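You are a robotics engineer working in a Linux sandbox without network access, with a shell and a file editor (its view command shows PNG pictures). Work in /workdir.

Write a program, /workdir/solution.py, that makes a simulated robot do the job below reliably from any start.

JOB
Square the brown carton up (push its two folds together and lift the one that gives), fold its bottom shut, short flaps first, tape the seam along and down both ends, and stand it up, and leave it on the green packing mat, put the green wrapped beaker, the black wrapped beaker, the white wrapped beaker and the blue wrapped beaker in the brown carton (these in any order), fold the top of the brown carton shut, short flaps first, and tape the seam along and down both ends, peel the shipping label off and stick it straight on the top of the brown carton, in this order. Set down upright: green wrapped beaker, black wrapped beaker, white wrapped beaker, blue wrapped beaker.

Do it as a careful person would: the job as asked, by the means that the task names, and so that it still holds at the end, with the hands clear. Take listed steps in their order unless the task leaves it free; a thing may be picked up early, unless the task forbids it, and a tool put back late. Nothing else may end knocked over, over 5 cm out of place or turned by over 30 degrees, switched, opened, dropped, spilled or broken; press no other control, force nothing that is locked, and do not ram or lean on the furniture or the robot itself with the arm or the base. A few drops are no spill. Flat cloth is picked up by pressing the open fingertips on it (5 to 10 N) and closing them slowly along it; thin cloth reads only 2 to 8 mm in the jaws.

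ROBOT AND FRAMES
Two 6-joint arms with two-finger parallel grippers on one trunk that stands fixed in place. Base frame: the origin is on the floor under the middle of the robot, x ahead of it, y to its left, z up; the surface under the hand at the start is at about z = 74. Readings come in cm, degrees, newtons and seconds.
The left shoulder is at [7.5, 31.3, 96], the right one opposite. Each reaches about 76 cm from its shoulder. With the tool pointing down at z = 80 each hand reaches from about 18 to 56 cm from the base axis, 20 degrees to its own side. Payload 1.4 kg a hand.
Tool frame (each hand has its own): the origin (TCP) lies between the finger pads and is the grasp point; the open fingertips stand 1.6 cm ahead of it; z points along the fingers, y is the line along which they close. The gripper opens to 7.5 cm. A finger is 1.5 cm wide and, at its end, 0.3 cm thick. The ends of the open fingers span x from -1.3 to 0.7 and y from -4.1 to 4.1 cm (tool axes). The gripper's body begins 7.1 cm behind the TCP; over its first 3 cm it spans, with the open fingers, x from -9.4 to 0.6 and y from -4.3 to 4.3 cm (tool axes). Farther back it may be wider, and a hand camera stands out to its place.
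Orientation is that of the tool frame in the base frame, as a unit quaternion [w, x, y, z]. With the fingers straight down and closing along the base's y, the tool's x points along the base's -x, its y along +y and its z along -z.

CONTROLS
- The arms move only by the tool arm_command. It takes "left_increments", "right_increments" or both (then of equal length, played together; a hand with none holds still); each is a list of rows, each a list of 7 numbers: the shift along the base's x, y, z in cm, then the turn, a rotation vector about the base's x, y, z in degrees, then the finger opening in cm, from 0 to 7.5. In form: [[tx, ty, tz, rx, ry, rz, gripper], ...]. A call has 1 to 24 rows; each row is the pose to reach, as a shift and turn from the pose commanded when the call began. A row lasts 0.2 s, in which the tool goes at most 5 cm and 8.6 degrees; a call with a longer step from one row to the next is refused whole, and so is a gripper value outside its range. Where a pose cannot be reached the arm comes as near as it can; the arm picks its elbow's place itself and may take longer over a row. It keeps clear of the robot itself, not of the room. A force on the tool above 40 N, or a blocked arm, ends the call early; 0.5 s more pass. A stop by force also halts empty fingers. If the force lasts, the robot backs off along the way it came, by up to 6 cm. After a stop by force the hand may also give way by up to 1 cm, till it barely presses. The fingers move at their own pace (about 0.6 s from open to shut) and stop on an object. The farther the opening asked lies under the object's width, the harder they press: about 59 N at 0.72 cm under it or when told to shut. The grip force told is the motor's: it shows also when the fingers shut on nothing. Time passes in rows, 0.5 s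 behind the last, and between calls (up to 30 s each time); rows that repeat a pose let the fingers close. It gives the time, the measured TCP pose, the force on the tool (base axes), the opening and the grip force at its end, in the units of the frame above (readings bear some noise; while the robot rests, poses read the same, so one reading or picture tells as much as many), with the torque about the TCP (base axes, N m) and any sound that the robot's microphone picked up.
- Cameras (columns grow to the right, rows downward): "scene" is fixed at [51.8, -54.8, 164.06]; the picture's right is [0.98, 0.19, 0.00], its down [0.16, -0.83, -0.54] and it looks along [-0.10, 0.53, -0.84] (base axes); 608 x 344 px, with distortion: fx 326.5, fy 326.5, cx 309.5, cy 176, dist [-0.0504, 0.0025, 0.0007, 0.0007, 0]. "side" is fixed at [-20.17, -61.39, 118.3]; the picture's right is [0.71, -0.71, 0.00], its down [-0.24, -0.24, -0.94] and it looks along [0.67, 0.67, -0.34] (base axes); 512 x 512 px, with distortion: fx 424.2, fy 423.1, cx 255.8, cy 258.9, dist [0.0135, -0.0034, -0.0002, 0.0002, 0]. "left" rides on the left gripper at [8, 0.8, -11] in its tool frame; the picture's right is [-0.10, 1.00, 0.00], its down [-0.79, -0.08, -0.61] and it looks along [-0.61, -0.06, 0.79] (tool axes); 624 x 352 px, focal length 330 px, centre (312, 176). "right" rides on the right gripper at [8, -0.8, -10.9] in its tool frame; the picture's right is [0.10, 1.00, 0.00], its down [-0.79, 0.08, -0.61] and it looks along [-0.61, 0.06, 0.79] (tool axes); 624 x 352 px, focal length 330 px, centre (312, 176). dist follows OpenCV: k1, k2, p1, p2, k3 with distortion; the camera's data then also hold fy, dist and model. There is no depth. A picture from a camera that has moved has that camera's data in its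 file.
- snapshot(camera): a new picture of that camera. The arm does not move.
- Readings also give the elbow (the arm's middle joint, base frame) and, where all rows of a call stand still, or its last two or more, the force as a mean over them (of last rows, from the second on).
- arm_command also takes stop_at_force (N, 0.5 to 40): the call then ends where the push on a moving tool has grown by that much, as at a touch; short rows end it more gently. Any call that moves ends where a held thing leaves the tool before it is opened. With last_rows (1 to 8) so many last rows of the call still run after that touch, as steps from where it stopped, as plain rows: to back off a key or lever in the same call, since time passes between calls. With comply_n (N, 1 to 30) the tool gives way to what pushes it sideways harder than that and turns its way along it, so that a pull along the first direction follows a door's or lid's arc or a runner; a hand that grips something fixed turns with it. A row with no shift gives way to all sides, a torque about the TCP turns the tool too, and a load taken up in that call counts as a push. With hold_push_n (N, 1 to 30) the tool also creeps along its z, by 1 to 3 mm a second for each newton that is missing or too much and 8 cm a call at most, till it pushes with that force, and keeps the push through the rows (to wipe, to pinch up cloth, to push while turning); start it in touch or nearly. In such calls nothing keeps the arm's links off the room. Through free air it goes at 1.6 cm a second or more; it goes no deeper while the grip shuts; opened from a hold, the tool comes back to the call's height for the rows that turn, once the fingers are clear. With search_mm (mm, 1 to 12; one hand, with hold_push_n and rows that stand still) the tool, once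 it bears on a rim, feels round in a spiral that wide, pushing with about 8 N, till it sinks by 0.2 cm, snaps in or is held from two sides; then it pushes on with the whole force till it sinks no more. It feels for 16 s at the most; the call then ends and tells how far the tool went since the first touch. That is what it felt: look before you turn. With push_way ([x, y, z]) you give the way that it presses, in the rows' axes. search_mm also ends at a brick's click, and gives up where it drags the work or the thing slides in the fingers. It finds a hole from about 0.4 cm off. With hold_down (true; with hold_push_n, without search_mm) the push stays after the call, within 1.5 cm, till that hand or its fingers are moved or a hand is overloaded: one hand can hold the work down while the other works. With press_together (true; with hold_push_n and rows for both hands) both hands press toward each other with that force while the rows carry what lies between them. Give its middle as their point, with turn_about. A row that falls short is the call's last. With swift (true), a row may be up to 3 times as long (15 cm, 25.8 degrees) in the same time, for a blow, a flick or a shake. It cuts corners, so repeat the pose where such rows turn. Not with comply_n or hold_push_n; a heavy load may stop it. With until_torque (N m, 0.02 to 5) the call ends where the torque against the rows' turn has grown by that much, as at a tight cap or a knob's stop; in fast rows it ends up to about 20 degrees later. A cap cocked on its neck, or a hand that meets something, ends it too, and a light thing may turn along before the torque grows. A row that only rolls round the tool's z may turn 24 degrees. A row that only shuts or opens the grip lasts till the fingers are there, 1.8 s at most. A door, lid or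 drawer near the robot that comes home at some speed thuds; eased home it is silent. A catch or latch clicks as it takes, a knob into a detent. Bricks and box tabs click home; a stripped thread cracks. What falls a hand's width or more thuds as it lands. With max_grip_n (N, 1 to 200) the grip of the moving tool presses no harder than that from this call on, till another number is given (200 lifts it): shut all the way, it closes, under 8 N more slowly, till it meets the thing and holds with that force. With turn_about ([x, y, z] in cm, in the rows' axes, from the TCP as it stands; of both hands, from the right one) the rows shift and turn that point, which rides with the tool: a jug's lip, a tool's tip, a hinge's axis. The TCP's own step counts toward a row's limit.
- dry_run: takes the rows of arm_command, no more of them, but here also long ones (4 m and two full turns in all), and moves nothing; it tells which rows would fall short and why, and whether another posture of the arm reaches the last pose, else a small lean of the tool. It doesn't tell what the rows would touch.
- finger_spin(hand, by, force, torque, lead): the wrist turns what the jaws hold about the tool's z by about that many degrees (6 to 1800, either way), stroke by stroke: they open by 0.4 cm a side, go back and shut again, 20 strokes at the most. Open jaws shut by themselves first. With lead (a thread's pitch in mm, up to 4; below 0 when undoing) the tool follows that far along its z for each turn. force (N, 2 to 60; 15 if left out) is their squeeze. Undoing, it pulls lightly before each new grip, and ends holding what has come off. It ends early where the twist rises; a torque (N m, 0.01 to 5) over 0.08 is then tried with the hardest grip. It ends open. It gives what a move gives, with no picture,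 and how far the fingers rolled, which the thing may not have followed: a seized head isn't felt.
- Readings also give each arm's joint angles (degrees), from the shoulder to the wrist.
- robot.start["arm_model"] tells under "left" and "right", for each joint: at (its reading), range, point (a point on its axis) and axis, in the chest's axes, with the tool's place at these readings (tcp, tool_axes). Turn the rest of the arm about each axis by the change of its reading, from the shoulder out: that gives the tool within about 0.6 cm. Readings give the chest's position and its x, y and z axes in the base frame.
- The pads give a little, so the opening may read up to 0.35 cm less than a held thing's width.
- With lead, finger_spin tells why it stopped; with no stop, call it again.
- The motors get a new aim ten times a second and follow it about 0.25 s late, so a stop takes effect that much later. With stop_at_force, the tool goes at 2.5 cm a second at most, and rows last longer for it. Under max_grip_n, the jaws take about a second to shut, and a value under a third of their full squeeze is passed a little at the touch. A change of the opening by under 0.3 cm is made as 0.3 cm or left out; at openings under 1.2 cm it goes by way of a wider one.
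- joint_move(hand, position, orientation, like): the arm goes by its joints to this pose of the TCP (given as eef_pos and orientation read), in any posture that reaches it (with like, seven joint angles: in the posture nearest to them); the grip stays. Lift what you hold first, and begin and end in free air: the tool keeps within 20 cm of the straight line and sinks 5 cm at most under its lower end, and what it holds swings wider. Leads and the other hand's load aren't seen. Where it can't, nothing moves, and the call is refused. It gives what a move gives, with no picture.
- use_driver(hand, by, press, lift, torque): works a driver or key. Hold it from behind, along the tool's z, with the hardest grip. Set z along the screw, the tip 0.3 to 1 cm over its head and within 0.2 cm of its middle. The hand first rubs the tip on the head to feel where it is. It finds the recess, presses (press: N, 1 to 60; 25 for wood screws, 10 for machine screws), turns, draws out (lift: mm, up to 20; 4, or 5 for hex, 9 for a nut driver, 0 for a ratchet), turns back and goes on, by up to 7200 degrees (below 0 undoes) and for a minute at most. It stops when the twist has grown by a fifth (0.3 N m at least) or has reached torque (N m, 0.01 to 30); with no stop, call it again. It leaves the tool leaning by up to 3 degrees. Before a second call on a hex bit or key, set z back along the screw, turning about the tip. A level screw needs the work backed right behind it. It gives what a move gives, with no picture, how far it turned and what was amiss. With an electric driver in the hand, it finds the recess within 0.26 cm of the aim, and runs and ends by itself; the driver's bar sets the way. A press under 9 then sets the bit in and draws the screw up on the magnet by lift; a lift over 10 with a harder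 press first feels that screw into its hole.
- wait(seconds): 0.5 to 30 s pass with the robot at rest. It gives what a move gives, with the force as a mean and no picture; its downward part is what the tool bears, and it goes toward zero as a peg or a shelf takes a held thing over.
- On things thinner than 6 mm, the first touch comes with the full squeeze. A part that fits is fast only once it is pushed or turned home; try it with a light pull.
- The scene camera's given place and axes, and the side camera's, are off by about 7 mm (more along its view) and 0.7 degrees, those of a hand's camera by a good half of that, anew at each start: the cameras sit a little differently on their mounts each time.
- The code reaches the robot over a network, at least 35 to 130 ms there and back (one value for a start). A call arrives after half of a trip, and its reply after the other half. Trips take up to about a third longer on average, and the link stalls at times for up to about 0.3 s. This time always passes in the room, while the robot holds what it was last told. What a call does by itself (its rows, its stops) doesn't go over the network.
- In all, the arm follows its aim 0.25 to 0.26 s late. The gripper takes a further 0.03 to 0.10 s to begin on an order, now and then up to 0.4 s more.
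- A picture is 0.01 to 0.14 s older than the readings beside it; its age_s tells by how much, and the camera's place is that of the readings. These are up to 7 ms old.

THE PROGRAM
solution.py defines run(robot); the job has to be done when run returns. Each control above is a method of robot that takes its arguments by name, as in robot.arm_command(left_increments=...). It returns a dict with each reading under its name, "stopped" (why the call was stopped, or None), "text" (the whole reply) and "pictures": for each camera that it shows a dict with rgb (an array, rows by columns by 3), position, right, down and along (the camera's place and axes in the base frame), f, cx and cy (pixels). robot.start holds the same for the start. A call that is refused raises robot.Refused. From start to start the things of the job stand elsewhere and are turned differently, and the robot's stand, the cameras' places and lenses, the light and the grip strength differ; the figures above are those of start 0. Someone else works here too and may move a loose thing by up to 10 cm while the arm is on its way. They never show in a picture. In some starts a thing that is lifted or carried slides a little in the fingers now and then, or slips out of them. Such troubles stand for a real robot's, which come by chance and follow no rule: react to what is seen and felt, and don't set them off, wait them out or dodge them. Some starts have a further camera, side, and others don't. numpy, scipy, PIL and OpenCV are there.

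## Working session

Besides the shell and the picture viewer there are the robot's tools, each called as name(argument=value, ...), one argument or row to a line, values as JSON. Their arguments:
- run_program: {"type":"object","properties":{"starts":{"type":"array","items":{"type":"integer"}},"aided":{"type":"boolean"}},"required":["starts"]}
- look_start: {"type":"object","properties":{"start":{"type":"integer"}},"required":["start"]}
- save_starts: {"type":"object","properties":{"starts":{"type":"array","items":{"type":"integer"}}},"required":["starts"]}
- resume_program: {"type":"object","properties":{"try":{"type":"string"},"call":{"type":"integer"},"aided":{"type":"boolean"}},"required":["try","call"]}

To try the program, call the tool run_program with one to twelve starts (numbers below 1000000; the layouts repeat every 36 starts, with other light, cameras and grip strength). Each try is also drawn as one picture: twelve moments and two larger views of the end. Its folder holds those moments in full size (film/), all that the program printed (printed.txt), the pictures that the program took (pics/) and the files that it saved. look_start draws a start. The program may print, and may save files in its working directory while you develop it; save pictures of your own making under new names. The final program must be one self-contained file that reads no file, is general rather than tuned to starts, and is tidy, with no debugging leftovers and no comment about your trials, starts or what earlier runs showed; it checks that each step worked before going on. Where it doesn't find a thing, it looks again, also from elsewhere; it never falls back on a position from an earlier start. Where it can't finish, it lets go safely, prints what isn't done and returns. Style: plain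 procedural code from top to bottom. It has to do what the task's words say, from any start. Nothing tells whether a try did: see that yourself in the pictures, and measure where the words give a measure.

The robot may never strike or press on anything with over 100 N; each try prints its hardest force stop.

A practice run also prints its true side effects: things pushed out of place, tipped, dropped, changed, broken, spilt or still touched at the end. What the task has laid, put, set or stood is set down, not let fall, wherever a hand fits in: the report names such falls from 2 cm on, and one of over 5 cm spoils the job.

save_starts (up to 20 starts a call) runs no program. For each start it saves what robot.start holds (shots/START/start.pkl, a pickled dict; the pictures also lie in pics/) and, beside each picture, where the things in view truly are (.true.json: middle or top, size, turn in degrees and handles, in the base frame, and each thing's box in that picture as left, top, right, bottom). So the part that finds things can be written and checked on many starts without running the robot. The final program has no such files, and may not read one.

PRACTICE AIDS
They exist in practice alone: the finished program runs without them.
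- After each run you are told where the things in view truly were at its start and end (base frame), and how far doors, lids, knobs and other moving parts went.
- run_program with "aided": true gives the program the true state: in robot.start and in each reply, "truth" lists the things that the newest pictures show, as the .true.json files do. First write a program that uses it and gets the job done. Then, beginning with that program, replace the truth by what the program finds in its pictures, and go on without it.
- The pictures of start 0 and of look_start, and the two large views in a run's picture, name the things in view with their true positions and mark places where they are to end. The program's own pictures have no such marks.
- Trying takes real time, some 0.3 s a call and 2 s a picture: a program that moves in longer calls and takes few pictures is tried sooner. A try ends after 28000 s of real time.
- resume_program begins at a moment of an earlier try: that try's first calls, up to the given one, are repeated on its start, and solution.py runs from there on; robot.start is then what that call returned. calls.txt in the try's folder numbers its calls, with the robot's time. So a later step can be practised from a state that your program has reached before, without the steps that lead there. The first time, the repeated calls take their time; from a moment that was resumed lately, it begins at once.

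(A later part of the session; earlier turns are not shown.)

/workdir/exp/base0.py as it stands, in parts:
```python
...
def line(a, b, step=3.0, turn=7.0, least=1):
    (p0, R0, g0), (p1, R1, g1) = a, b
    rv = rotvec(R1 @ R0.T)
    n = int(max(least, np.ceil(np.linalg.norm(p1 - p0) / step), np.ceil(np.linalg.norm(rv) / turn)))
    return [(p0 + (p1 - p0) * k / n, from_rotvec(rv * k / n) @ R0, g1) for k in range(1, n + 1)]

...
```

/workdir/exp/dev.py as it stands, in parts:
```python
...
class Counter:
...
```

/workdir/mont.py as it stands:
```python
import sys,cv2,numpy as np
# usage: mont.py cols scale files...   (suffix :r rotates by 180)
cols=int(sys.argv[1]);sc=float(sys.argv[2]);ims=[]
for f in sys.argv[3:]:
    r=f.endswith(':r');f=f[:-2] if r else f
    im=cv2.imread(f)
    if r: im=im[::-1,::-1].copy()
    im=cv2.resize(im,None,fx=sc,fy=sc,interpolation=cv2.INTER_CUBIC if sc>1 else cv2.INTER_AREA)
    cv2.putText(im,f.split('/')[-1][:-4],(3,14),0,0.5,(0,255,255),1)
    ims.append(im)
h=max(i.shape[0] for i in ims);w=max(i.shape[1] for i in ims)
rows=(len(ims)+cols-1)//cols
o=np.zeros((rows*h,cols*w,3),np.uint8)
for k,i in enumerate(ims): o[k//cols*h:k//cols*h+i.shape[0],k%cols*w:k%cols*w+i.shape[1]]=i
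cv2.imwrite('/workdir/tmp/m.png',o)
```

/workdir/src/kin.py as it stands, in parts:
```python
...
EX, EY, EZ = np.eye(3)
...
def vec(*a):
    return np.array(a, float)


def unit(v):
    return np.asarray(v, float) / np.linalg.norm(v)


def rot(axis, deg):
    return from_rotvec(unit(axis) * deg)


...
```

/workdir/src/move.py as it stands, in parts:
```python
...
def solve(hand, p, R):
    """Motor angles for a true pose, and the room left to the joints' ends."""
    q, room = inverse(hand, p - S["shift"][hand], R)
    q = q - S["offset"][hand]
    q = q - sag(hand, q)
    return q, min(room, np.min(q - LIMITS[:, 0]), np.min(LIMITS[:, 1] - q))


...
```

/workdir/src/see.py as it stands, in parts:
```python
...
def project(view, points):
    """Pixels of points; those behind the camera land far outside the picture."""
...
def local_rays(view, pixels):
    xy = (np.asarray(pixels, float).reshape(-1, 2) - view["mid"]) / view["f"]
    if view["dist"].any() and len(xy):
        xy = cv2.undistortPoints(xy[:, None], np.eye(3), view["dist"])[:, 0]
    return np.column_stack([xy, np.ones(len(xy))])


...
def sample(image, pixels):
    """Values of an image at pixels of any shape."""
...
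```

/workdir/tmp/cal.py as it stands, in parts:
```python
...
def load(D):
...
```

```bash
cd /workdir && cat src/calib.py exp/dev.py exp/e5.py exp/e6.py
```

```text
# ---------------------------------------------------------------- finding the mat, and calibrating arms and cameras on it

def mat_green(view):
    r, g, b = np.moveaxis(view["soft"], -1, 0)
    mask = ((g - r) / (g + r + 20) > 0.10) & (g > 0.95 * b)
    return cv2.morphologyEx(mask.astype(np.uint8), cv2.MORPH_OPEN, np.ones((3, 3), np.uint8))


def green_rim(view):
    """Rays to points where green meets wood or card, with the direction in the picture that leads off the green."""
    points, normals = [np.zeros((0, 2))], [np.zeros((0, 2))]
    for contour in cv2.findContours(mat_green(view), cv2.RETR_LIST, cv2.CHAIN_APPROX_NONE)[0]:
        c = contour[:, 0].astype(float)
        along = np.roll(c, -5, 0) - np.roll(c, 5, 0)
        length = np.linalg.norm(along, axis=1)
        keep = (length > 9.5) & inside(view, c, 6) & (np.arange(len(c)) % 4 == 0) & (len(c) > 40)
        points.append(c[keep])
        normals.append(along[keep, ::-1] * vec(-1, 1) / length[keep, None])
    points, normals = np.vstack(points), np.vstack(normals)
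    steps = np.arange(-5, 5.01, 0.5)
    profile = sample(view["soft"], points[:, None] + normals[:, None] * steps[None, :, None])
    near, far = profile[:, :3].mean(1), profile[:, -3:].mean(1)
    keep = (far[:, 0] > near[:, 0] + 35) & (far[:, 0] > far[:, 1])
    slope = np.diff(profile[..., 0], axis=1)
    k, i = slope.argmax(1).clip(2, len(steps) - 4), np.arange(len(points))
    a, b, c = slope[i, k - 2], slope[i, k], slope[i, k + 2]
    at = steps[k] + 0.25 + np.clip(0.5 * (a - c) / (a - 2 * b + c - 1e-6), -1, 1)
    return local_rays(view, (points + normals * at[:, None])[keep]), normals[keep]


def mat_corners(mat):
    return vec(mat[0], mat[1], MAT_Z) + (vec((-1, -1, 0), (1, -1, 0), (1, 1, 0), (-1, 1, 0)) * MAT_HALF) @ rot(EZ, mat[2]).T


def mat_lines(view, mat):
    corners = mat_corners(mat) - view["at"]
    lines = np.cross(corners, np.roll(corners, -1, 0)) @ view["axes"]
    return lines / np.linalg.norm(lines[:, :2], axis=1, keepdims=True)


def match_rim(view, mat, reach):
    """The points of the green's rim that lie within so many pixels of an edge of the mat, and that edge."""
    if "rim" not in view:
        view["rim"] = green_rim(view)
    rays, normals = view["rim"]
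    lines, corners = mat_lines(view, mat), mat_corners(mat)
    cost = np.abs(rays @ lines.T) * view["f"][0] + 1e3 * (normals @ lines[:, :2].T < np.cos(np.radians(9 if reach < 8 else 15)))
    world = rays @ view["axes"].T
    ground = view["at"] + world * ((MAT_Z - view["at"][2]) / np.minimum(world[:, 2], -1e-3))[:, None]
    for k in range(4):
        edge = corners[(k + 1) % 4] - corners[k]
        t = (ground - corners[k]) @ unit(edge)
        cost[:, k] += 1e3 * ((t < -reach / 4) | (t > np.linalg.norm(edge) + reach / 4))
    keep = cost.min(1) < reach
    return rays[keep], cost.argmin(1)[keep]


def rough_mat(views):
    """The place of the mat that covers the most green and the least bare rim, from any pictures."""
    xs, ys = np.arange(10, 90, 0.5), np.arange(-70, 50, 0.5)
    grid = np.stack([*np.meshgrid(xs, ys, indexing="ij"), np.full((len(xs), len(ys)), MAT_Z)], -1)
    green = np.zeros(grid.shape[:2], np.float32)
    for view in views:
        pixels = project(view, grid)
        green += sample(mat_green(view).astype(np.float32), pixels) * inside(view, pixels) * (0.3 if view["name"] in SIDE else 1.0)
    size = np.array([4 * MAT_HALF[1], 4 * MAT_HALF[0]], int)
    score = sum(cv2.boxFilter(green, -1, tuple(int(v) for v in size + grow), normalize=False, borderType=cv2.BORDER_CONSTANT) for grow in (-2, 1, 4))
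    if score.max() < 300:
        return None
    i, j = np.nonzero(score >= 0.995 * score.max())
    return vec(xs[i].mean(), ys[j].mean(), 0)


def finger_tips(views):
    """Pixels of the two open fingertips, which stand still while the background changes."""
    bright = np.percentile([v["rgb"].max(2) for v in views], 75, axis=0).astype(np.float32)
    fine = cv2.resize(bright, None, fx=4, fy=4, interpolation=cv2.INTER_CUBIC)
    tips = []
    for left in (175, 355):
        window = fine[4 * 85:4 * 200, 4 * left:4 * (left + 100)]
        level = (np.percentile(window, 5) + np.percentile(window[:120], 50)) / 2
        labels = cv2.connectedComponents((window < level).astype(np.uint8))[1]
        if not labels[-1].any():
            return None
        rows, cols = np.nonzero(labels == np.bincount(labels[-1][labels[-1] > 0]).argmax())
        tips.append(((cols[rows < rows.min() + 12].mean() + 0.5) / 4 + left - 0.5, rows.min() / 4 + 84.5))
    return np.array(tips)


def calibrate(views, mat):
    """Fits the joints' zeros, the cameras' mounts and the mat's place to the mat's edges in all pictures."""
    fixed = [v for v in views if v["name"] not in SIDE][:1]
    given = [(np.array(S["robot"].start["pictures"][v["name"]]["position"], float), np.column_stack([S["robot"].start["pictures"][v["name"]][k] for k in ("right", "down", "along")])) for v in fixed]
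    moving = {h: [v for v in views if v["name"] == h] for h in SIDE}
    tips = {h: finger_tips([v for v in moving[h] if v["width"] > 7.4]) for h in SIDE}
    spread = np.concatenate([[0.7, 1, 1, 4, 1.5, 1.5, 1.5, 0.8, 0.6, 0.35, 0.35, 0.35, 0.35, 0.35, 0.35]] * 2 + [[0.5, 0.5, 0.7, 0.45, 0.45, 0.45, 10, 10, 0.5]])
    start = np.zeros(39)
    start[36:38] = mat[:2]

    def place(x):
        for k, h in enumerate(SIDE):
            for v in moving[h]:
                place_view(v, x[15 * k:15 * k + 6], x[15 * k + 6:15 * k + 9], x[15 * k + 9:15 * k + 15])
        for v, (at, axes) in zip(fixed, given):
            v["at"], v["axes"] = at + x[30:33], from_rotvec(x[33:36]) @ axes

    used = moving["left"] + moving["right"] + fixed
    x = start.copy()
    for reach in (70, 45, 28, 16, 9, 5, 3):
        place(x)
        matches = [match_rim(v, x[36:], reach) for v in used]

        def misfit(y):
            place(y)
            out = [(mat_lines(v, y[36:])[k] * rays).sum(1) * v["f"][0] / 3 for v, (rays, k) in zip(used, matches)]
            for h in SIDE:
                if tips[h] is not None:
                    v = moving[h][0]
                    seen = project(v, v["tool"][0] + vec((0.57, -3.95, 1.6), (0.57, 3.95, 1.6)) @ v["tool"][1].T)
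                    out += [(seen - tips[h]).ravel() / 3] * 6
            return np.concatenate(out + [(y - start) / spread / 3] * 3)

        fit = least_squares(misfit, x, loss="soft_l1", f_scale=reach / 12, max_nfev=5)
        x = fit.x
    place(x)
    for k, h in enumerate(SIDE):
        S["offset"][h], S["shift"][h], S["mount"][h] = x[15 * k:15 * k + 6], x[15 * k + 6:15 * k + 9], x[15 * k + 9:15 * k + 15]
    S["fixed"] = {v["name"]: (v["at"], v["axes"]) for v in fixed}
    S["mat"] = x[36:]
    return {h: sum(len(m[1]) for v, m in zip(used, matches) if v["name"] == h) for h in SIDE}, np.median(np.abs(fit.fun[:-117])) * 3


def survey_poses(hand, mat, count):
    """Poses from which the hand camera sees the mat's rim, as unlike each other in the joints as can be."""
    s, middle, dice = SIDE[hand], vec(mat[0], mat[1], MAT_Z), np.random.default_rng(0)
    found = []
    for _ in range(1500):
        target = middle + vec(dice.uniform(-12, 12), dice.uniform(-18, 18), 0)
        at = vec(dice.uniform(20, 52), mat[1] + s * dice.uniform(-8, 42), dice.uniform(100, 124))
        way = unit(target - at)
        p, R = view_pose(at, target, rot(way, dice.uniform(0, 360)) @ np.cross(way, EX))
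        q, room = inverse(hand, p, R)
        if way[2] < -0.62 and room > 10 and p[2] > 94 and 25 < p[0] < mat[0] + 8 and R[2, 2] < -0.45:
            found.append(q)
    scale = vec(1.5, 1.5, 1, 1, 1.2, 0.6)
    chosen = [S["aim"][hand]]
    for _ in range(count):
        chosen.append(max(found, key=lambda q: min(np.linalg.norm((q - c) * scale) for c in chosen)))
    order, left = chosen[:1], chosen[1:]
    while left:
        order.append(left.pop(int(np.argmin([np.abs(q - order[-1]).max() for q in left]))))
    return order[1:]


def park(hand, grip=None):
    """Takes a hand, which is above everything, out to its own side."""
    s = SIDE[hand]
    return play({hand: [vec(-25, -5, 100, 65, 90, 0)]}, None if grip is None else {hand: grip})


def survey():
    """Looks at the table from all sides and calibrates on the mat. Returns the pictures."""
    views = [as_view(name, pic) for name, pic in S["robot"].start["pictures"].items()]
    play({h: [vec(-25, -5, 100, 65, 90, 0)] for h in SIDE})
    scene = look("scene")
    mat = rough_mat([scene] + [v for v in views if v["name"] != "scene"])
    if mat is None:
        raise Failed("the mat is not to be seen")
    views = [scene]
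    for hand in SIDE:
        for q in survey_poses(hand, mat, 12):
            play({hand: [q, q]})
            views.append(look(hand))
        park(hand)
    points, misfit = calibrate(views, mat)
    print("calibrated", points, round(float(misfit), 2))
    return views


# ---- dev helpers
import pickle, base64, zlib
class Counter:
    def __init__(self, robot, n): self.r = robot; self.n = n; self.start = robot.start; self.Refused = robot.Refused; self.truth = robot.start.get("truth", []); self.log = []
    def __getattr__(self, name):
        f = getattr(self.r, name)
        def call(**kw):
            out = f(**kw); self.n += 1
            if "truth" in out: self.truth = out["truth"]
            extra = [l for l in out["text"].split("\n") if not l.startswith(("time", "left_", "right_", "chest", "taken", "stops so far", "left joints", "right joints"))]
            if extra: print("   #%d" % self.n, " / ".join(extra)[:300])
            return out
        return call

def dev_begin(robot):
    if STATE:
        S.update(pickle.loads(zlib.decompress(base64.b64decode(STATE))))
        S["robot"] = Counter(robot, S.pop("calls"))
        if "left_eef_pos" in robot.start: S["now"] = robot.start
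        return True
    begin(Counter(robot, 0))
    return False

def save(tag):
    d = {k: v for k, v in S.items() if k != "robot"}
    d["now"] = {k: v for k, v in S["now"].items() if k != "pictures"}
    d["calls"] = S["robot"].n
    pickle.dump(d, open("state_%s.pkl" % tag, "wb"))
    print("SAVED", tag, "call", d["calls"])

def truth():
    t = S["robot"].truth
    t = t["things"] if isinstance(t, dict) else t
    return {x["name"].replace("brown carton ", ""): x for x in t}

def gauge():
    M = np.array(truth()["green packing mat"]["top"])[:2]
    d = np.append(M - S["mat"][:2], 0)
    for h in SIDE: S["shift"][h] = S["shift"][h] + d
    S["fixed"] = {k: (a + d, b) for k, (a, b) in S["fixed"].items()}
    S["mat"][:2] = M

def rep(tag=""):
    T = truth()
    c = T.get("brown carton", {})
    print("  T", tag, "t=%.0f" % S["now"]["time"], c.get("centre"), c.get("yaw"), c.get("tilt"), " ".join("%s=%.0f" % ("".join(w[0] for w in n.split()[:2]), x["now"]) for n, x in sorted(T.items()) if "now" in x))

def st(tag="", hands=SIDE):
    f = lambda v: "[" + " ".join("%.1f" % x for x in v) + "]"
    print("  S", tag, " | ".join("%s p%s e%s F%s w%.1f" % (h[0], f(pose(h)[0]), f(pose(h)[0] - aim(h)[0]), f(S["now"][h + "_ft_force"]), width(h)) for h in hands))

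def shot(*cams):
    for c in cams or ("scene", "side"):
        if c in S["robot"].start["pictures"] or c in ("scene", "left", "right") or S.get("has_side"):
            look(c)

def tcp(tip, R): return tip - 1.6 * R[:, 2]
def quiet(): print(" " * 2500)
KP=vec(80,80,80,40,10,10)
def rw(): 
    T=truth(); return T["right wall"]["now"] if "right wall" in T else T["left wall"]["now"] if "left wall" in T else 180-T["back wall"]["now"]
def loaded(hand,p,R,tip,F):
    q=track(hand,[(p,R)])[0]; _,_,P,A=forward(hand,q)
    tau=np.array([a@np.cross(tip-S["shift"][hand]-o,F) for o,a in zip(P,A)])/100
    return q+np.degrees(tau/KP)
TIP=vec(0.5,0,1.6)
def tip(h): p,R=pose(h); return p+R@TIP
def tipgo(n=3,grips=None,**goals):
    return play({h:list(np.linspace(S["aim"][h],loaded(h,g[0]-g[1]@TIP,g[1],g[0],g[2] if len(g)>2 else np.zeros(3)),n+1)[1:]) for h,g in goals.items()},grips)
def carton():
    c=truth()["brown carton"]; C=np.array(c["centre"]); C[2]=74.2
    X=rot(EZ,c["yaw"])@EX
    return C,X,np.cross(EZ,X),c["yaw"]
def run(robot):
    dev_begin(robot)
    look("scene")
    C,X,Zc,yaw=carton()
    RL=hand_axes(yaw+90,15,-25); RR=hand_axes(yaw+90,15,10)
    fl=C-11.4*X; fr=C+26.5*X
    tipgo(left=(fl-2*X+12*EZ,RL),right=(fr+2*X+12*EZ,RR),grips={"left":0,"right":0})
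    tipgo(6,left=(fl-1.5*X+1*EZ,RL),right=(fr+1.5*X+1*EZ,RR))
    tipgo(left=(fl-0.3*X-0.6*EZ,RL),right=(fr+1*X-0.2*EZ,RR))
    for F,up in [(3,0),(8,0),(12,0),(16,1.5),(20,2)]:
        tl=tip("left"); tr=tl+37.7*X; tr[2]=74.0+up
        tipgo(left=(tl,RL,F*X-8*EZ),right=(tr,RR,-F*X))
    tl=tip("left")
    def arc(th,F,lean=10):
        a=np.radians(th)
        tr=tl+22.6*X+15*(X*np.cos(a)+EZ*np.sin(a))-min(2.5,0.5+th/30)*EZ
        tipgo(4,left=(tl,hand_axes(yaw+90,15,-25-min(25,th/4)),F*X-5*EZ),right=(tr,hand_axes(yaw+90,15,lean+max(0,th-60)/2),-F*X)); print("(%d: %.0f %d)"%(th,rw(),truth()["brown carton"]["tilt"]),end="")
    for th,F in [(12,19),(20,16),(30,13),(45,9),(60,6),(75,4),(90,3)]: arc(th,F)
    shot("right")
    for th,F in [(75,0),(60,0),(45,0),(35,0)]: arc(th,F)
    pause(10); print("\nfree",rw())
    for th,F in [(45,8),(60,6),(75,4),(90,3)]: arc(th,F)
    pause(30); print("\nheld",rw())
    for th,F in [(75,0),(60,0),(45,0),(35,0)]: arc(th,F)
    pause(10); print("\nfree",rw())
    shift_by("right",4*X); shift_by("right",6*EZ); rep(); save("open")
    def vee(th,out=0):
        a=np.radians(th); b=a/2
        d=X*np.cos(b)+EZ*np.sin(b)
        R=hand_axes(yaw+90,15,min(55,90-th/2))
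        p=C+11*X+0.35*EZ+15*(X*np.cos(a)+EZ*np.sin(a))+d*(out+0.5-2.5/np.tan(b)*0.7)
        tipgo(4,right=(p,R),grips={"right":5}); print("(%d: %.0f)"%(th,rw()),end="")
    for top in (120,135,150):
        C,X,Zc,yaw=carton(); t=max(25,rw())
        vee(t,6); vee(t,0)
        for th in np.arange(t+15,top-3,15):
            if th>112 and top==120: tipgo(left=(tl-8*X+3*EZ,hand_axes(yaw+90,15,-50))); tipgo(left=(tl-12*X+25*EZ,hand_axes(yaw+90,15,-30)))
            vee(th)
        vee(top); shot("scene")
        for th in np.arange(top-15,top-76,-15): vee(th,(top-th)/20)
        pause(3); print(); rep("REST")
    quiet()
def run(robot):
    dev_begin(robot)
    G=vec(50.5,-42.4,76.9)
    for cam,tgt,side in [(G+vec(-3,0,30),G,-EX),(G+vec(8,0,17),G+vec(10,0,0),-EX),(G+vec(9,13,12),G+vec(12,0,0),vec(-1,1,0)),(G+vec(9,-15,12),G+vec(12,0,0),vec(-1,-1,0)),(G+vec(-10,0,18),G+vec(-8,0,0),-EX),(G+vec(-8,18,8),G+vec(-4,0,0),vec(-1,1,0))]:
        best=None
        for roll in range(-180,180,15):
            p,R=view_pose(cam,tgt,rot(tgt-cam,roll)@side)
            q,room=solve("right",p,R)
            sc=min(room,15)+min(p[2]-84,0)*10-abs(roll)/50
            if best is None or sc>best[0]: best=(sc,p,R,roll,room)
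        print(best[0],best[1],best[3:])
        if best[4]<0: continue
        p,R=best[1:3]
        swing("right",p+4*EZ,R,0); go("right",p,R); v=look("right")
        pickle.dump({k:v[k] for k in ("at","axes","f","mid","dist","rgb")},open("v%d.pkl"%S["robot"].n,"wb"))
        print(truth().get("red tape gun"))
        shift_by("right",4*EZ)
    quiet()
```

```bash
cd /workdir && ls runs/020_start1 runs/020_start1/pics && python3 - <<'E'
import pickle,cv2,numpy as np
ims=[]
for n in (55,59,64,68,72):
    v=pickle.load(open(f'runs/020_start1/v{n}.pkl','rb'))
    cv2.imwrite(f'tmp/g{n}.png',v['rgb'][:,:,::-1])
E
python3 mont.py 2 1.4 tmp/g55.png tmp/g59.png tmp/g64.png tmp/g68.png tmp/g72.png
```

```text
runs/020_start1:
calls.txt
film
film.png
pics
printed.txt
solution.py
v55.pkl
v59.pkl
v64.pkl
v68.pkl
v72.pkl

runs/020_start1/pics:
070_right.json
070_right.png
074_right.json
074_right.png
081_right.json
081_right.png
086_right.json
086_right.png
091_right.json
091_right.png
```

View /workdir/tmp/m.png

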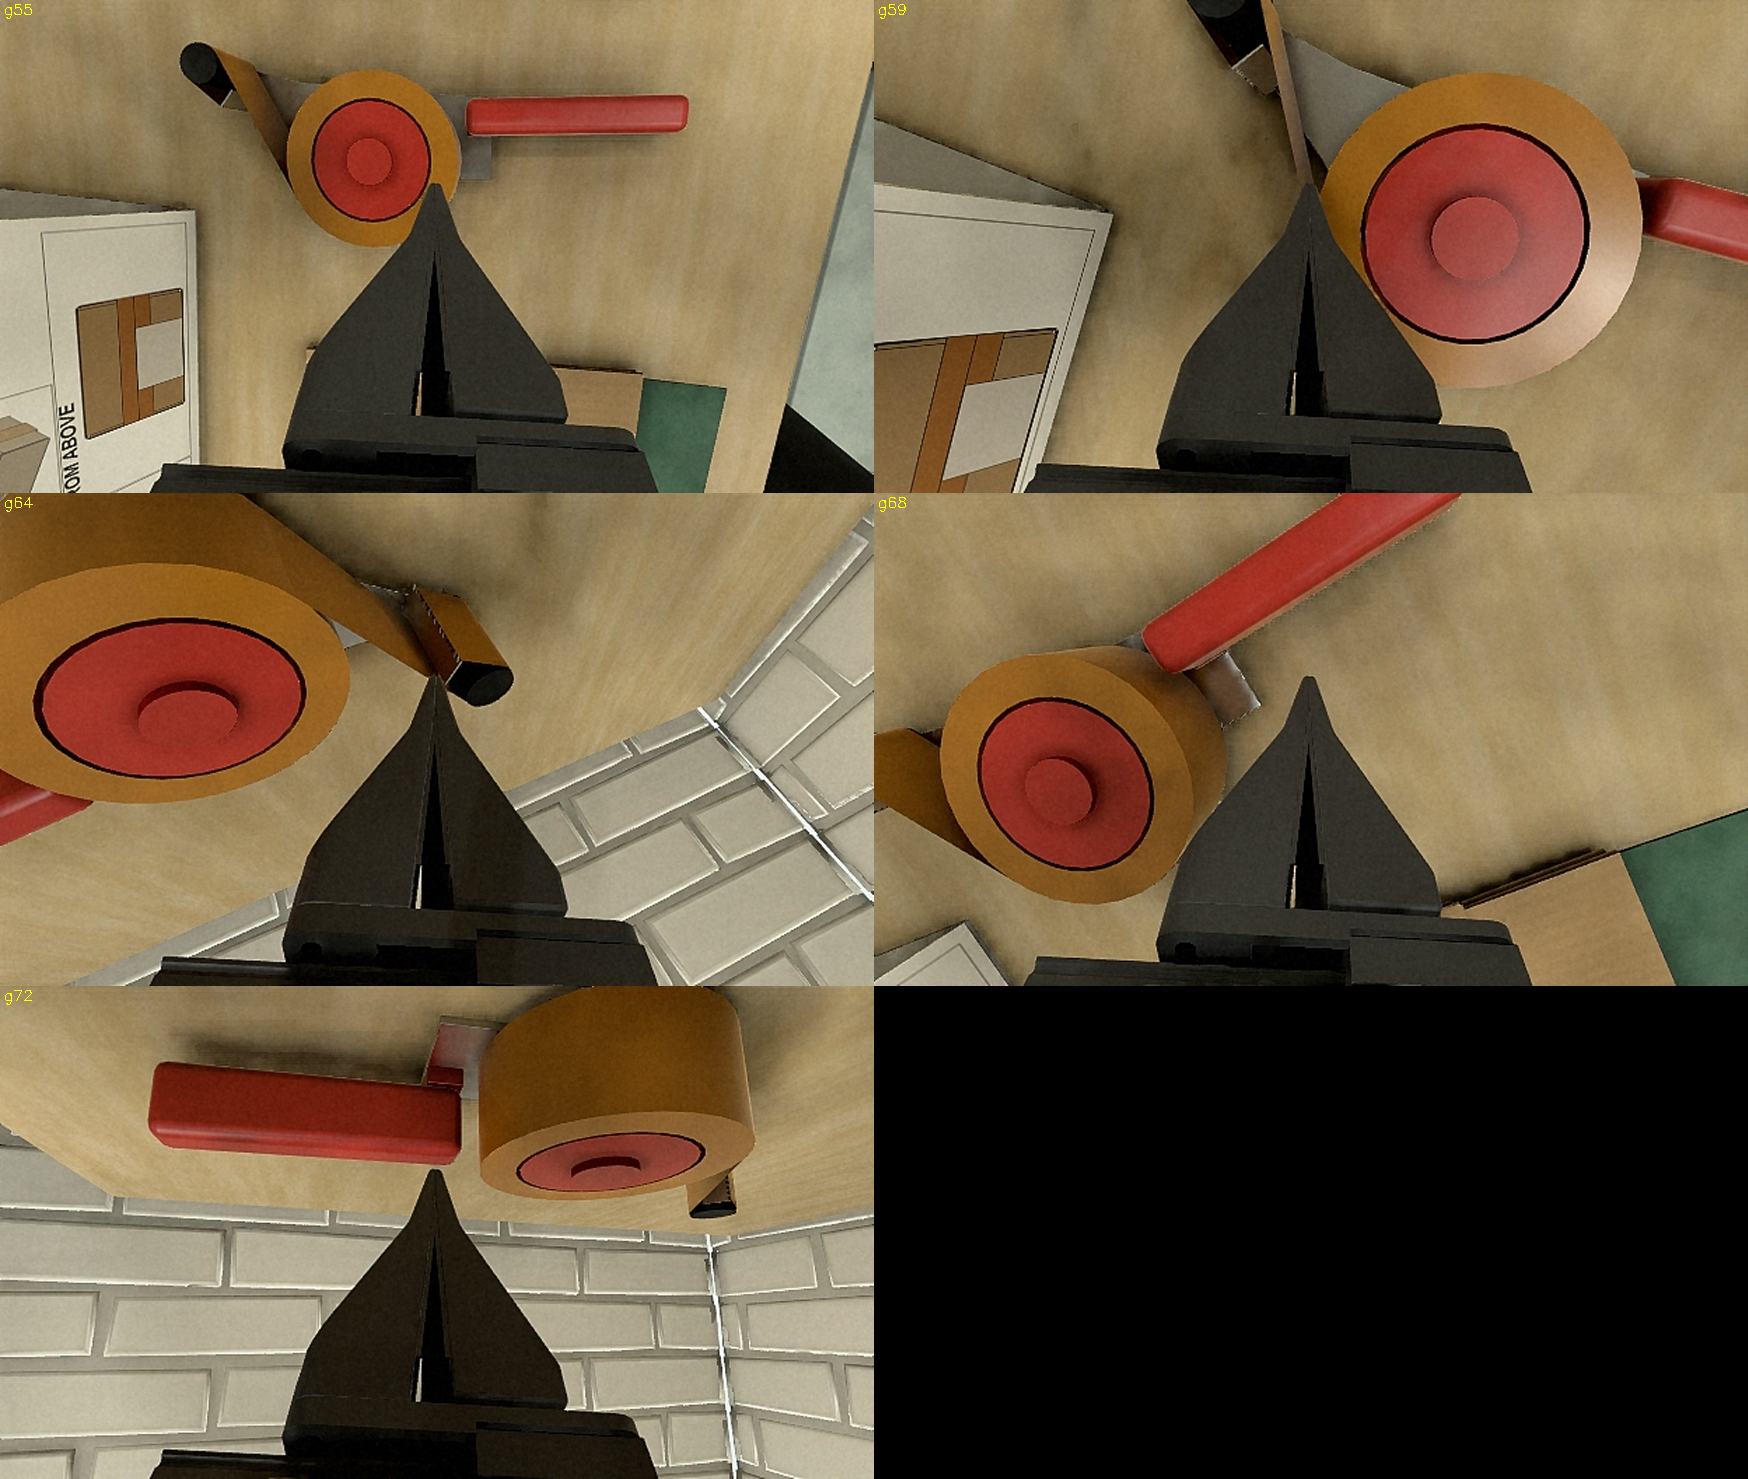

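```bash
cd /workdir && cat > tmp/lib.py <<'E'
import sys
G={}
src=''.join(open(f'/workdir/src/{m}.py').read() for m in open('/workdir/src/ORDER').read().split())
exec(src,G)
globals().update({k:v for k,v in G.items() if not k.startswith('__')})
import pickle
def tri(obs):
    A=np.zeros((3,3));b=np.zeros(3)
    for v,px in obs:
        d=unit(local_rays(v,px)[0]@v['axes'].T);M=np.eye(3)-np.outer(d,d);A+=M;b+=M@v['at']
    p=np.linalg.solve(A,b)
    return p,[np.round(project(v,p)-px,1) for v,px in obs]
E
python3 - <<'E'
exec(open('/workdir/tmp/lib.py').read())
V={n:pickle.load(open(f'runs/020_start1/v{n}.pkl','rb')) for n in (55,59,64,68,72)}
Gc=vec(50.5,-42.4,76.9);Rg=rot(EZ,5)
# ortho images at several heights
def ortho(v,z,x0,x1,y0,y1,s):
    xs=np.arange(x0,x1,1/s);ys=np.arange(y1,y0,-1/s)
    g=np.stack([*np.meshgrid(xs,ys),np.zeros((len(ys),len(xs)))],-1)@Rg.T+Gc;g[...,2]=z
    im=sample(v['rgb'],project(v,g)).copy()
    for x in range(int(x0),int(x1)+1):
        cv2.line(im,(int((x-x0)*s),0),(int((x-x0)*s),8 if x%5 else 20),(0,0,255),1)
        if x%5==0: cv2.putText(im,str(x),(int((x-x0)*s),32),0,0.5,(0,0,255))
    for y in range(int(y0),int(y1)+1):
        cv2.line(im,(0,int((y1-y)*s)),(8 if y%5 else 20,int((y1-y)*s)),(0,0,255),1)
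        if y%5==0: cv2.putText(im,str(y),(22,int((y1-y)*s)),0,0.5,(0,0,255))
    return im
a=ortho(V[55],79.5,-17,18,-8,8,40);b=ortho(V[55],78.5,-17,18,-8,8,40)
cv2.imwrite('tmp/m.png',np.vstack([a,b])[:,:,::-1])
f=lambda x,y:(vec(x,y)+.5)/1.4-.5
for name,obs in dict(roller=[(55,f(198,60)),(64,f(490,686-493))],knob=[(55,f(369,162)),(59,f(1475-874,238)),(64,f(187,718-493)),(68,f(1058-874,792-493))],hub=[(55,f(371,160)),(59,f(1475-874,234)),(64,f(170,698-493)),(68,f(1066-874,784-493))]).items():
    p,e=tri([(V[n],px) for n,px in obs]);print(name,(p-Gc)@Rg,p[2],e)
E
```

```text
roller [14.23 -4.86  1.64] 78.5371832372093 [array([-1.5, -0.3]), array([-1.9, -0.3])]
knob [3.83 0.86 1.88] 78.78187516480686 [array([-1.7, -3.7]), array([0.3, 8.4]), array([-5.7, -4.2]), array([-5. , -2.6])]
hub [3.71 0.84 1.16] 78.05720505806791 [array([ 0.1, -2.6]), array([-1. ,  9.1]), array([ 2.7, -1. ]), array([-1.5, -2.7])]
```

View /workdir/tmp/m.png

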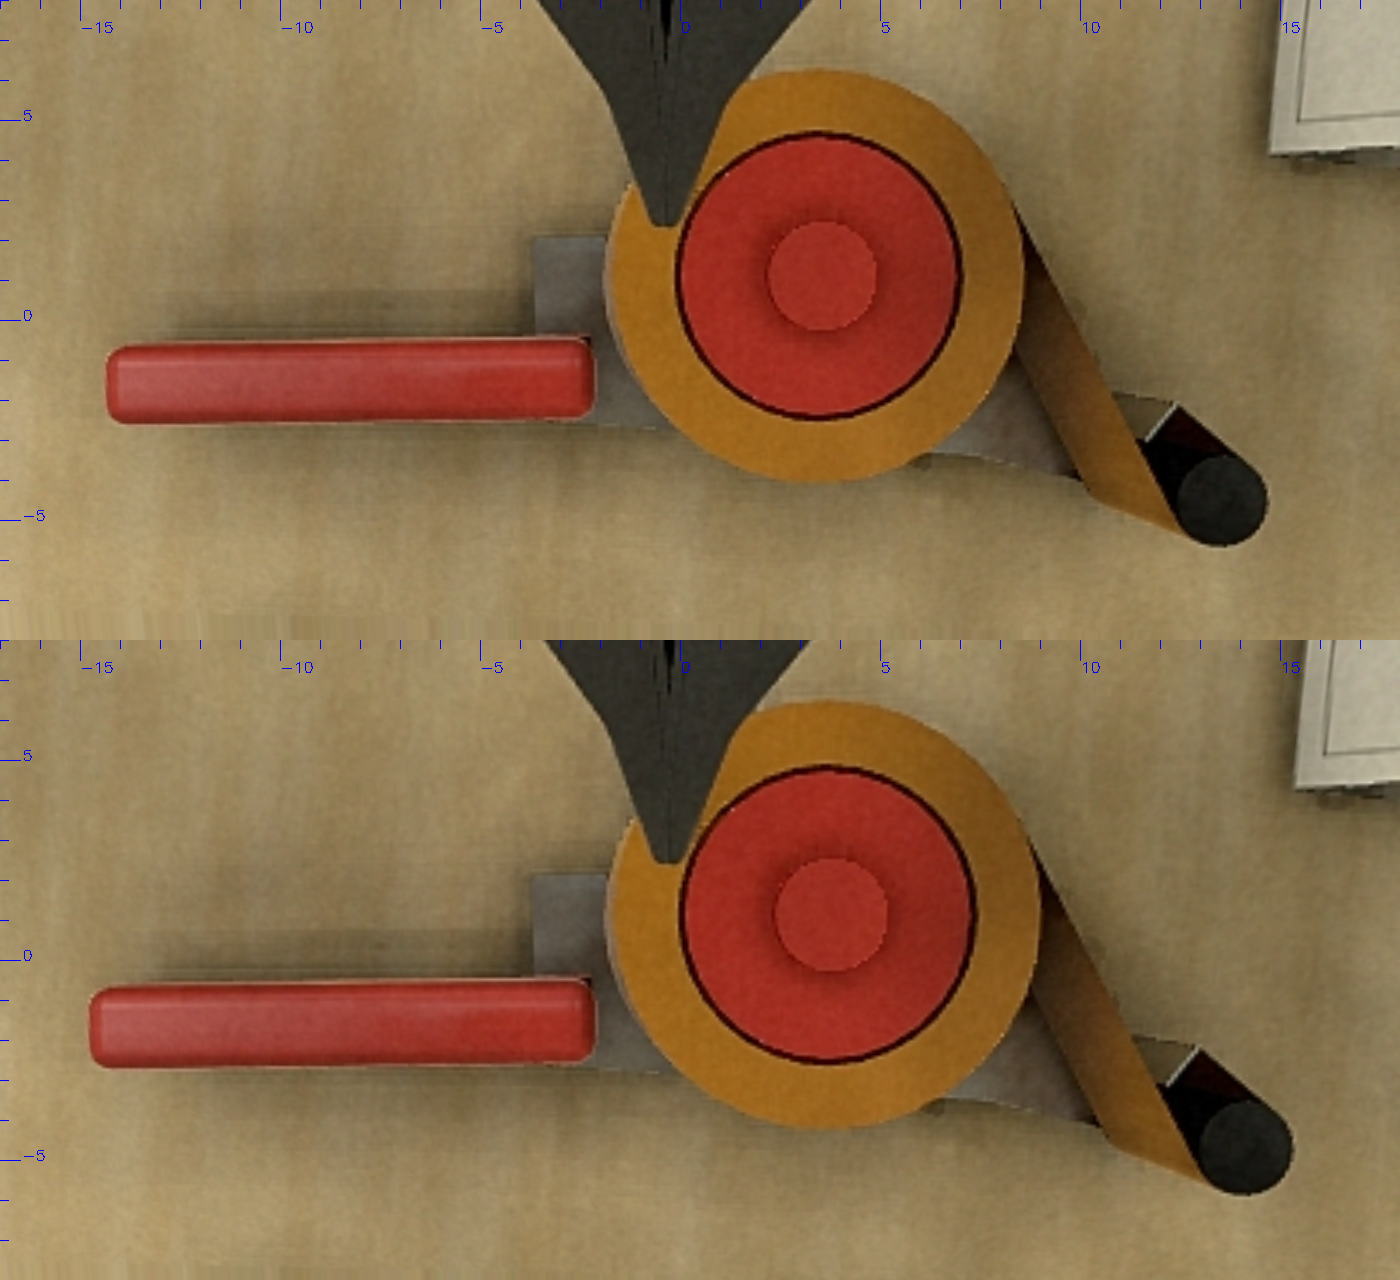

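```bash
cd /workdir
python3 - <<'E'
import json,glob,numpy as np,cv2
L=[]
for s in range(36):
    T={}
    for f in glob.glob(f'/workdir/shots/{s}/pics/*.true.json'):
        t=json.load(open(f)); t=t['things'] if isinstance(t,dict) else t
        for x in t: T[x['name']]=x
    L.append(T)
for k,v in L[1].items(): print(k,{a:b for a,b in v.items() if a not in('name','box')})
import pickle;pickle.dump(L,open('/workdir/tmp/layouts.pkl','wb'))
E
```

```text
brown carton {'centre': [45.6, -1.2, 74.4], 'size': [22.0, 10.1, 0.4], 'yaw': -87.0, 'tilt': 0, 'foot_top_z': [74.2, 74.5]}
green packing mat {'top': [42.5, -5.0, 74.2], 'size': [42.0, 29.0], 'yaw': -90.0}
green wrapped beaker {'centre': [39.5, 22.9, 77.6], 'size': [5.3, 5.3, 7.2], 'yaw': 113.0, 'tilt': 0, 'foot_top_z': [74.0, 81.2]}
brown carton inside {'top': [41.1, -1.4, 82.0], 'size': [20.8, 13.8], 'yaw': -87.0}
black wrapped beaker {'centre': [30.7, 34.4, 77.6], 'size': [5.3, 5.3, 7.2], 'yaw': -84.0, 'tilt': 0, 'foot_top_z': [74.0, 81.2]}
white wrapped beaker {'centre': [49.7, 40.9, 77.6], 'size': [5.3, 5.3, 7.2], 'yaw': -169.0, 'tilt': 0, 'foot_top_z': [74.0, 81.2]}
blue wrapped beaker {'centre': [38.9, 33.4, 77.6], 'size': [5.3, 5.3, 7.2], 'yaw': 131.0, 'tilt': 0, 'foot_top_z': [74.0, 81.2]}
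shipping label {'centre': [60.2, 26.6, 81.5], 'size': [7.6, 11.4, 0.0], 'yaw': -99.0, 'tilt': 0, 'foot_top_z': [81.4, 81.6]}
brown carton left bottom flap {'centre': [37.0, 2.0, 75.0], 'handles': [[34.1, -0.6, 75.1]], 'moves': 'turns', 'axis': [0.05, -1.0, 0.03], 'pivot': [40.8, 2.1, 75.0], 'now': 0.0, 'shut_open': [90.0, 0.0]}
brown carton front bottom flap {'centre': [36.7, -1.6, 74.4], 'handles': [[33.6, 1.9, 74.4]], 'moves': 'turns', 'axis': [-0.05, 1.0, 0.0], 'pivot': [40.5, -1.4, 74.4], 'now': 0.0, 'shut_open': [90.0, 0.0]}
brown carton left wall {'centre': [45.4, 2.3, 75.0], 'moves': 'turns', 'axis': [-1.0, -0.05, 0.0], 'pivot': [45.8, -5.2, 75.1], 'now': 2.0, 'shut_open': [90.0, 0.0]}
brown carton back bottom flap {'centre': [37.4, -16.5, 75.3], 'handles': [[34.6, -20.2, 75.3]], 'moves': 'turns', 'axis': [0.05, -1.0, 0.0], 'pivot': [41.2, -16.4, 75.3], 'now': 0.0, 'shut_open': [90.0, 0.0]}
brown carton back wall {'centre': [46.3, -16.1, 75.3], 'moves': 'turns', 'axis': [-1.0, -0.05, 0.0], 'pivot': [46.8, -27.1, 75.1], 'now': 178.0, 'shut_open': [90.0, 0.0]}
brown carton left top flap {'centre': [53.9, 2.7, 75.0], 'handles': [[56.9, 2.9, 75.0]], 'moves': 'turns', 'axis': [-0.05, 1.0, -0.03], 'pivot': [50.1, 2.6, 75.0], 'now': 0.0, 'shut_open': [90.0, 0.0]}
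brown carton front top flap {'centre': [54.5, -0.8, 74.4], 'handles': [[57.4, -0.6, 74.4]], 'moves': 'turns', 'axis': [0.05, -1.0, 0.0], 'pivot': [50.7, -0.9, 74.4], 'now': 0.0, 'shut_open': [90.0, 0.0]}
brown carton right wall {'centre': [46.5, -19.7, 74.6], 'moves': 'turns', 'axis': [-1.0, -0.05, 0.0], 'pivot': [46.1, -12.2, 74.5], 'now': 2.0, 'shut_open': [90.0, 0.0]}
```

```bash
cd /workdir && python3 - <<'E'
import pickle,numpy as np
L=pickle.load(open('/workdir/tmp/layouts.pkl','rb'))
for s,T in enumerate(L):
    m=np.array(T['green packing mat']['top'][:2]);c=T.get('brown carton')
    X=np.array([np.cos(np.radians(c['yaw'])),np.sin(np.radians(c['yaw']))]);mid=np.array(c['centre'][:2])+7.5*X
    f=lambda k:"(%d,%d)"%tuple(np.round(np.array(T[k]['centre'][:2])-m)) if k in T else '-'
    g=T.get('red tape gun',{});l=T.get('shipping label',{})
    print(s,"m(%.0f,%.0f)"%tuple(m),"c(%.0f,%.0f)"%tuple(mid-m),int(c['yaw']),'gun',f('red tape gun'),int(g.get('yaw',0)),'lab',f('shipping label'),int(l.get('yaw',0)),'B',*[f(k+' wrapped beaker') for k in('green','black','white','blue')],*[k+f(k) for k in T if 'leaf' in k])
E
```

```text
0 m(42,-15) c(1,-3) -103 gun - 0 lab (11,34) -90 B (-10,25) (-15,40) (-6,45) (2,32)
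1 m(42,-5) c(3,-4) -87 gun - 0 lab (18,32) -99 B (-3,28) (-12,39) (7,46) (-4,38)
2 m(42,-20) c(4,3) 30 gun - 0 lab (18,30) -77 B (-13,25) (-1,50) (5,28) (-11,45)
3 m(48,-15) c(-0,-7) -115 gun - 0 lab (20,32) -74 B (-7,28) (-3,38) (2,47) (10,36)
4 m(52,-20) c(2,-4) -94 gun - 0 lab (16,36) -54 B (-15,24) (-10,44) (-5,28) (4,32)
5 m(52,-15) c(-2,-1) -84 gun - 0 lab (19,33) -63 B (-8,40) (-8,48) (-7,25) (1,39)
6 m(48,-10) c(3,-1) -106 gun - 0 lab (8,34) -58 B (-10,29) (-13,45) (-11,37) (-16,10)
7 m(48,-5) c(3,-5) -66 gun - 0 lab (19,34) -89 B (3,36) (6,46) (-6,29) (-8,39)
8 m(48,-15) c(6,-5) -42 gun - 0 lab (10,39) -96 B (-15,25) (-12,35) (-3,32) (-12,44)
9 m(42,-10) c(-2,-7) -110 gun - 0 lab (16,36) -85 B (-7,33) (1,38) (7,29) (-4,49)
10 m(52,-20) c(-5,-7) -84 gun - 0 lab (19,34) -102 B (-2,34) (-2,44) (-13,32) (-17,42)
11 m(52,-25) c(-1,-6) -91 gun - 0 lab (10,37) -119 B (-12,44) (4,47) (17,22) (-6,34)
12 m(42,-20) c(6,-3) -17 gun - 0 lab (15,36) -87 B (-11,35) (-1,35) (14,23) (-5,24)
13 m(48,-15) c(-3,-5) -79 gun - 0 lab (17,31) -80 B (-12,31) (4,35) (-3,50) (12,44)
14 m(42,-10) c(-1,-4) -77 gun - 0 lab (16,34) -105 B (-10,30) (-14,48) (0,26) (2,34)
15 m(38,-15) c(-3,-9) -76 gun - 0 lab (9,32) -100 B (-15,26) (-1,43) (-13,47) (-6,31)
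16 m(52,-20) c(-6,-8) -86 gun - 0 lab (14,38) -78 B (2,38) (-13,28) (-8,46) (3,28)
17 m(42,-5) c(-3,-6) -82 gun - 0 lab (16,30) -95 B (-10,32) (-5,44) (-1,26) (7,31)
18 m(38,-10) c(-0,-6) -96 gun - 0 lab (14,38) -111 B (-10,30) (0,41) (-1,31) (18,15)
19 m(42,-20) c(4,-4) -101 gun - 0 lab (14,35) -113 B (2,33) (-10,41) (-12,31) (6,47)
20 m(42,-25) c(3,-3) -68 gun - 0 lab (10,37) -93 B (-11,30) (-13,40) (-1,27) (-3,42)Traceback (most recent call last):
  File "<stdin>", line 5, in <module>
TypeError: 'NoneType' object is not subscriptable
```

```bash
cd /workdir && ls -a shots/1 shots/1/pics pics | head -30; python3 - <<'E'
import pickle,numpy as np,glob,json,collections
L=pickle.load(open('/workdir/tmp/layouts.pkl','rb'))
print(collections.Counter(k for T in L for k in T if 'carton' not in k))
E
```

```text
pics:
.
..

shots/1:
.
..
pics
start.pkl

shots/1/pics:
.
..
000_left.json
000_left.png
000_left.true.json
000_right.json
000_right.png
000_right.true.json
000_scene.json
000_scene.png
000_scene.true.json
000_side.json
000_side.png
000_side.true.json
Counter({'green packing mat': 36, 'green wrapped beaker': 36, 'black wrapped beaker': 36, 'white wrapped beaker': 36, 'blue wrapped beaker': 36, 'shipping label': 36, 'label feeder': 7})
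```

```bash
cd /workdir && python3 - <<'E'
import pickle,numpy as np
L=pickle.load(open('/workdir/tmp/layouts.pkl','rb'))
for s,T in enumerate(L):
    if s<21: continue
    m=np.array(T['green packing mat']['top'][:2]);c=T.get('brown carton',{'yaw':0,'centre':[0,0]})
    X=np.array([np.cos(np.radians(c['yaw'])),np.sin(np.radians(c['yaw']))]);mid=np.array(c['centre'][:2])+7.5*X
    f=lambda k:"(%d,%d)"%tuple(np.round(np.array(T[k]['centre'][:2])-m)) if k in T else '-'
    l=T.get('shipping label',{})
    print(s,"m(%.0f,%.0f)"%tuple(m),"c(%.0f,%.0f)"%tuple(mid-m),int(c['yaw']),'lab',f('shipping label'),int(l.get('yaw',0)),'B',*[f(k+' wrapped beaker') for k in('green','black','white','blue')])
E
python3 mont.py 3 1.0 shots/{2,12,8,15,18,6,11,20,3}/pics/000_scene.png
```

```text
21 m(48,-25) c(-40,25) 0 lab (6,33) -82 B (7,47) (-4,45) (-10,25) (-6,35)
22 m(48,-15) c(-6,-6) -95 lab (9,35) -87 B (-5,30) (-15,36) (6,49) (-2,50)
23 m(48,-15) c(5,-6) -54 lab (12,33) -90 B (-6,27) (6,45) (-12,42) (3,34)
24 m(48,-10) c(-7,-10) -85 lab (15,37) -58 B (-12,27) (-16,38) (0,28) (-7,43)
25 m(42,-10) c(-4,-3) -90 lab (8,36) -52 B (-7,27) (-19,33) (-8,44) (-5,36)
26 m(38,-15) c(3,7) -20 lab (13,35) -74 B (-6,42) (-15,48) (-2,32) (-12,28)
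27 m(38,-10) c(0,0) -90 lab (11,34) -90 B (-4,26) (-12,34) (-11,44) (2,35)
28 m(52,-15) c(-7,-13) -90 lab (12,38) -102 B (12,24) (-12,36) (-11,45) (-4,27)
29 m(38,-10) c(6,7) -10 lab (16,35) -80 B (24,22) (-11,33) (7,36) (-9,49)
30 m(38,-15) c(-3,-3) -77 lab (14,35) -59 B (-9,34) (-12,49) (-8,25) (-2,42)
31 m(48,-15) c(1,-2) -86 lab (17,35) -109 B (3,38) (2,46) (-17,12) (-4,30)
32 m(52,-15) c(-3,-0) -120 lab (18,33) -100 B (14,46) (-12,39) (-1,29) (9,36)
33 m(48,-20) c(0,-6) -89 lab (17,33) -116 B (-7,43) (-16,49) (-10,26) (1,32)
34 m(48,-10) c(-5,-7) -112 lab (12,36) -84 B (-6,47) (8,48) (-8,36) (-6,24)
35 m(42,-25) c(-0,-0) -71 lab (5,36) -53 B (-11,52) (-18,38) (12,24) (-10,26)
```

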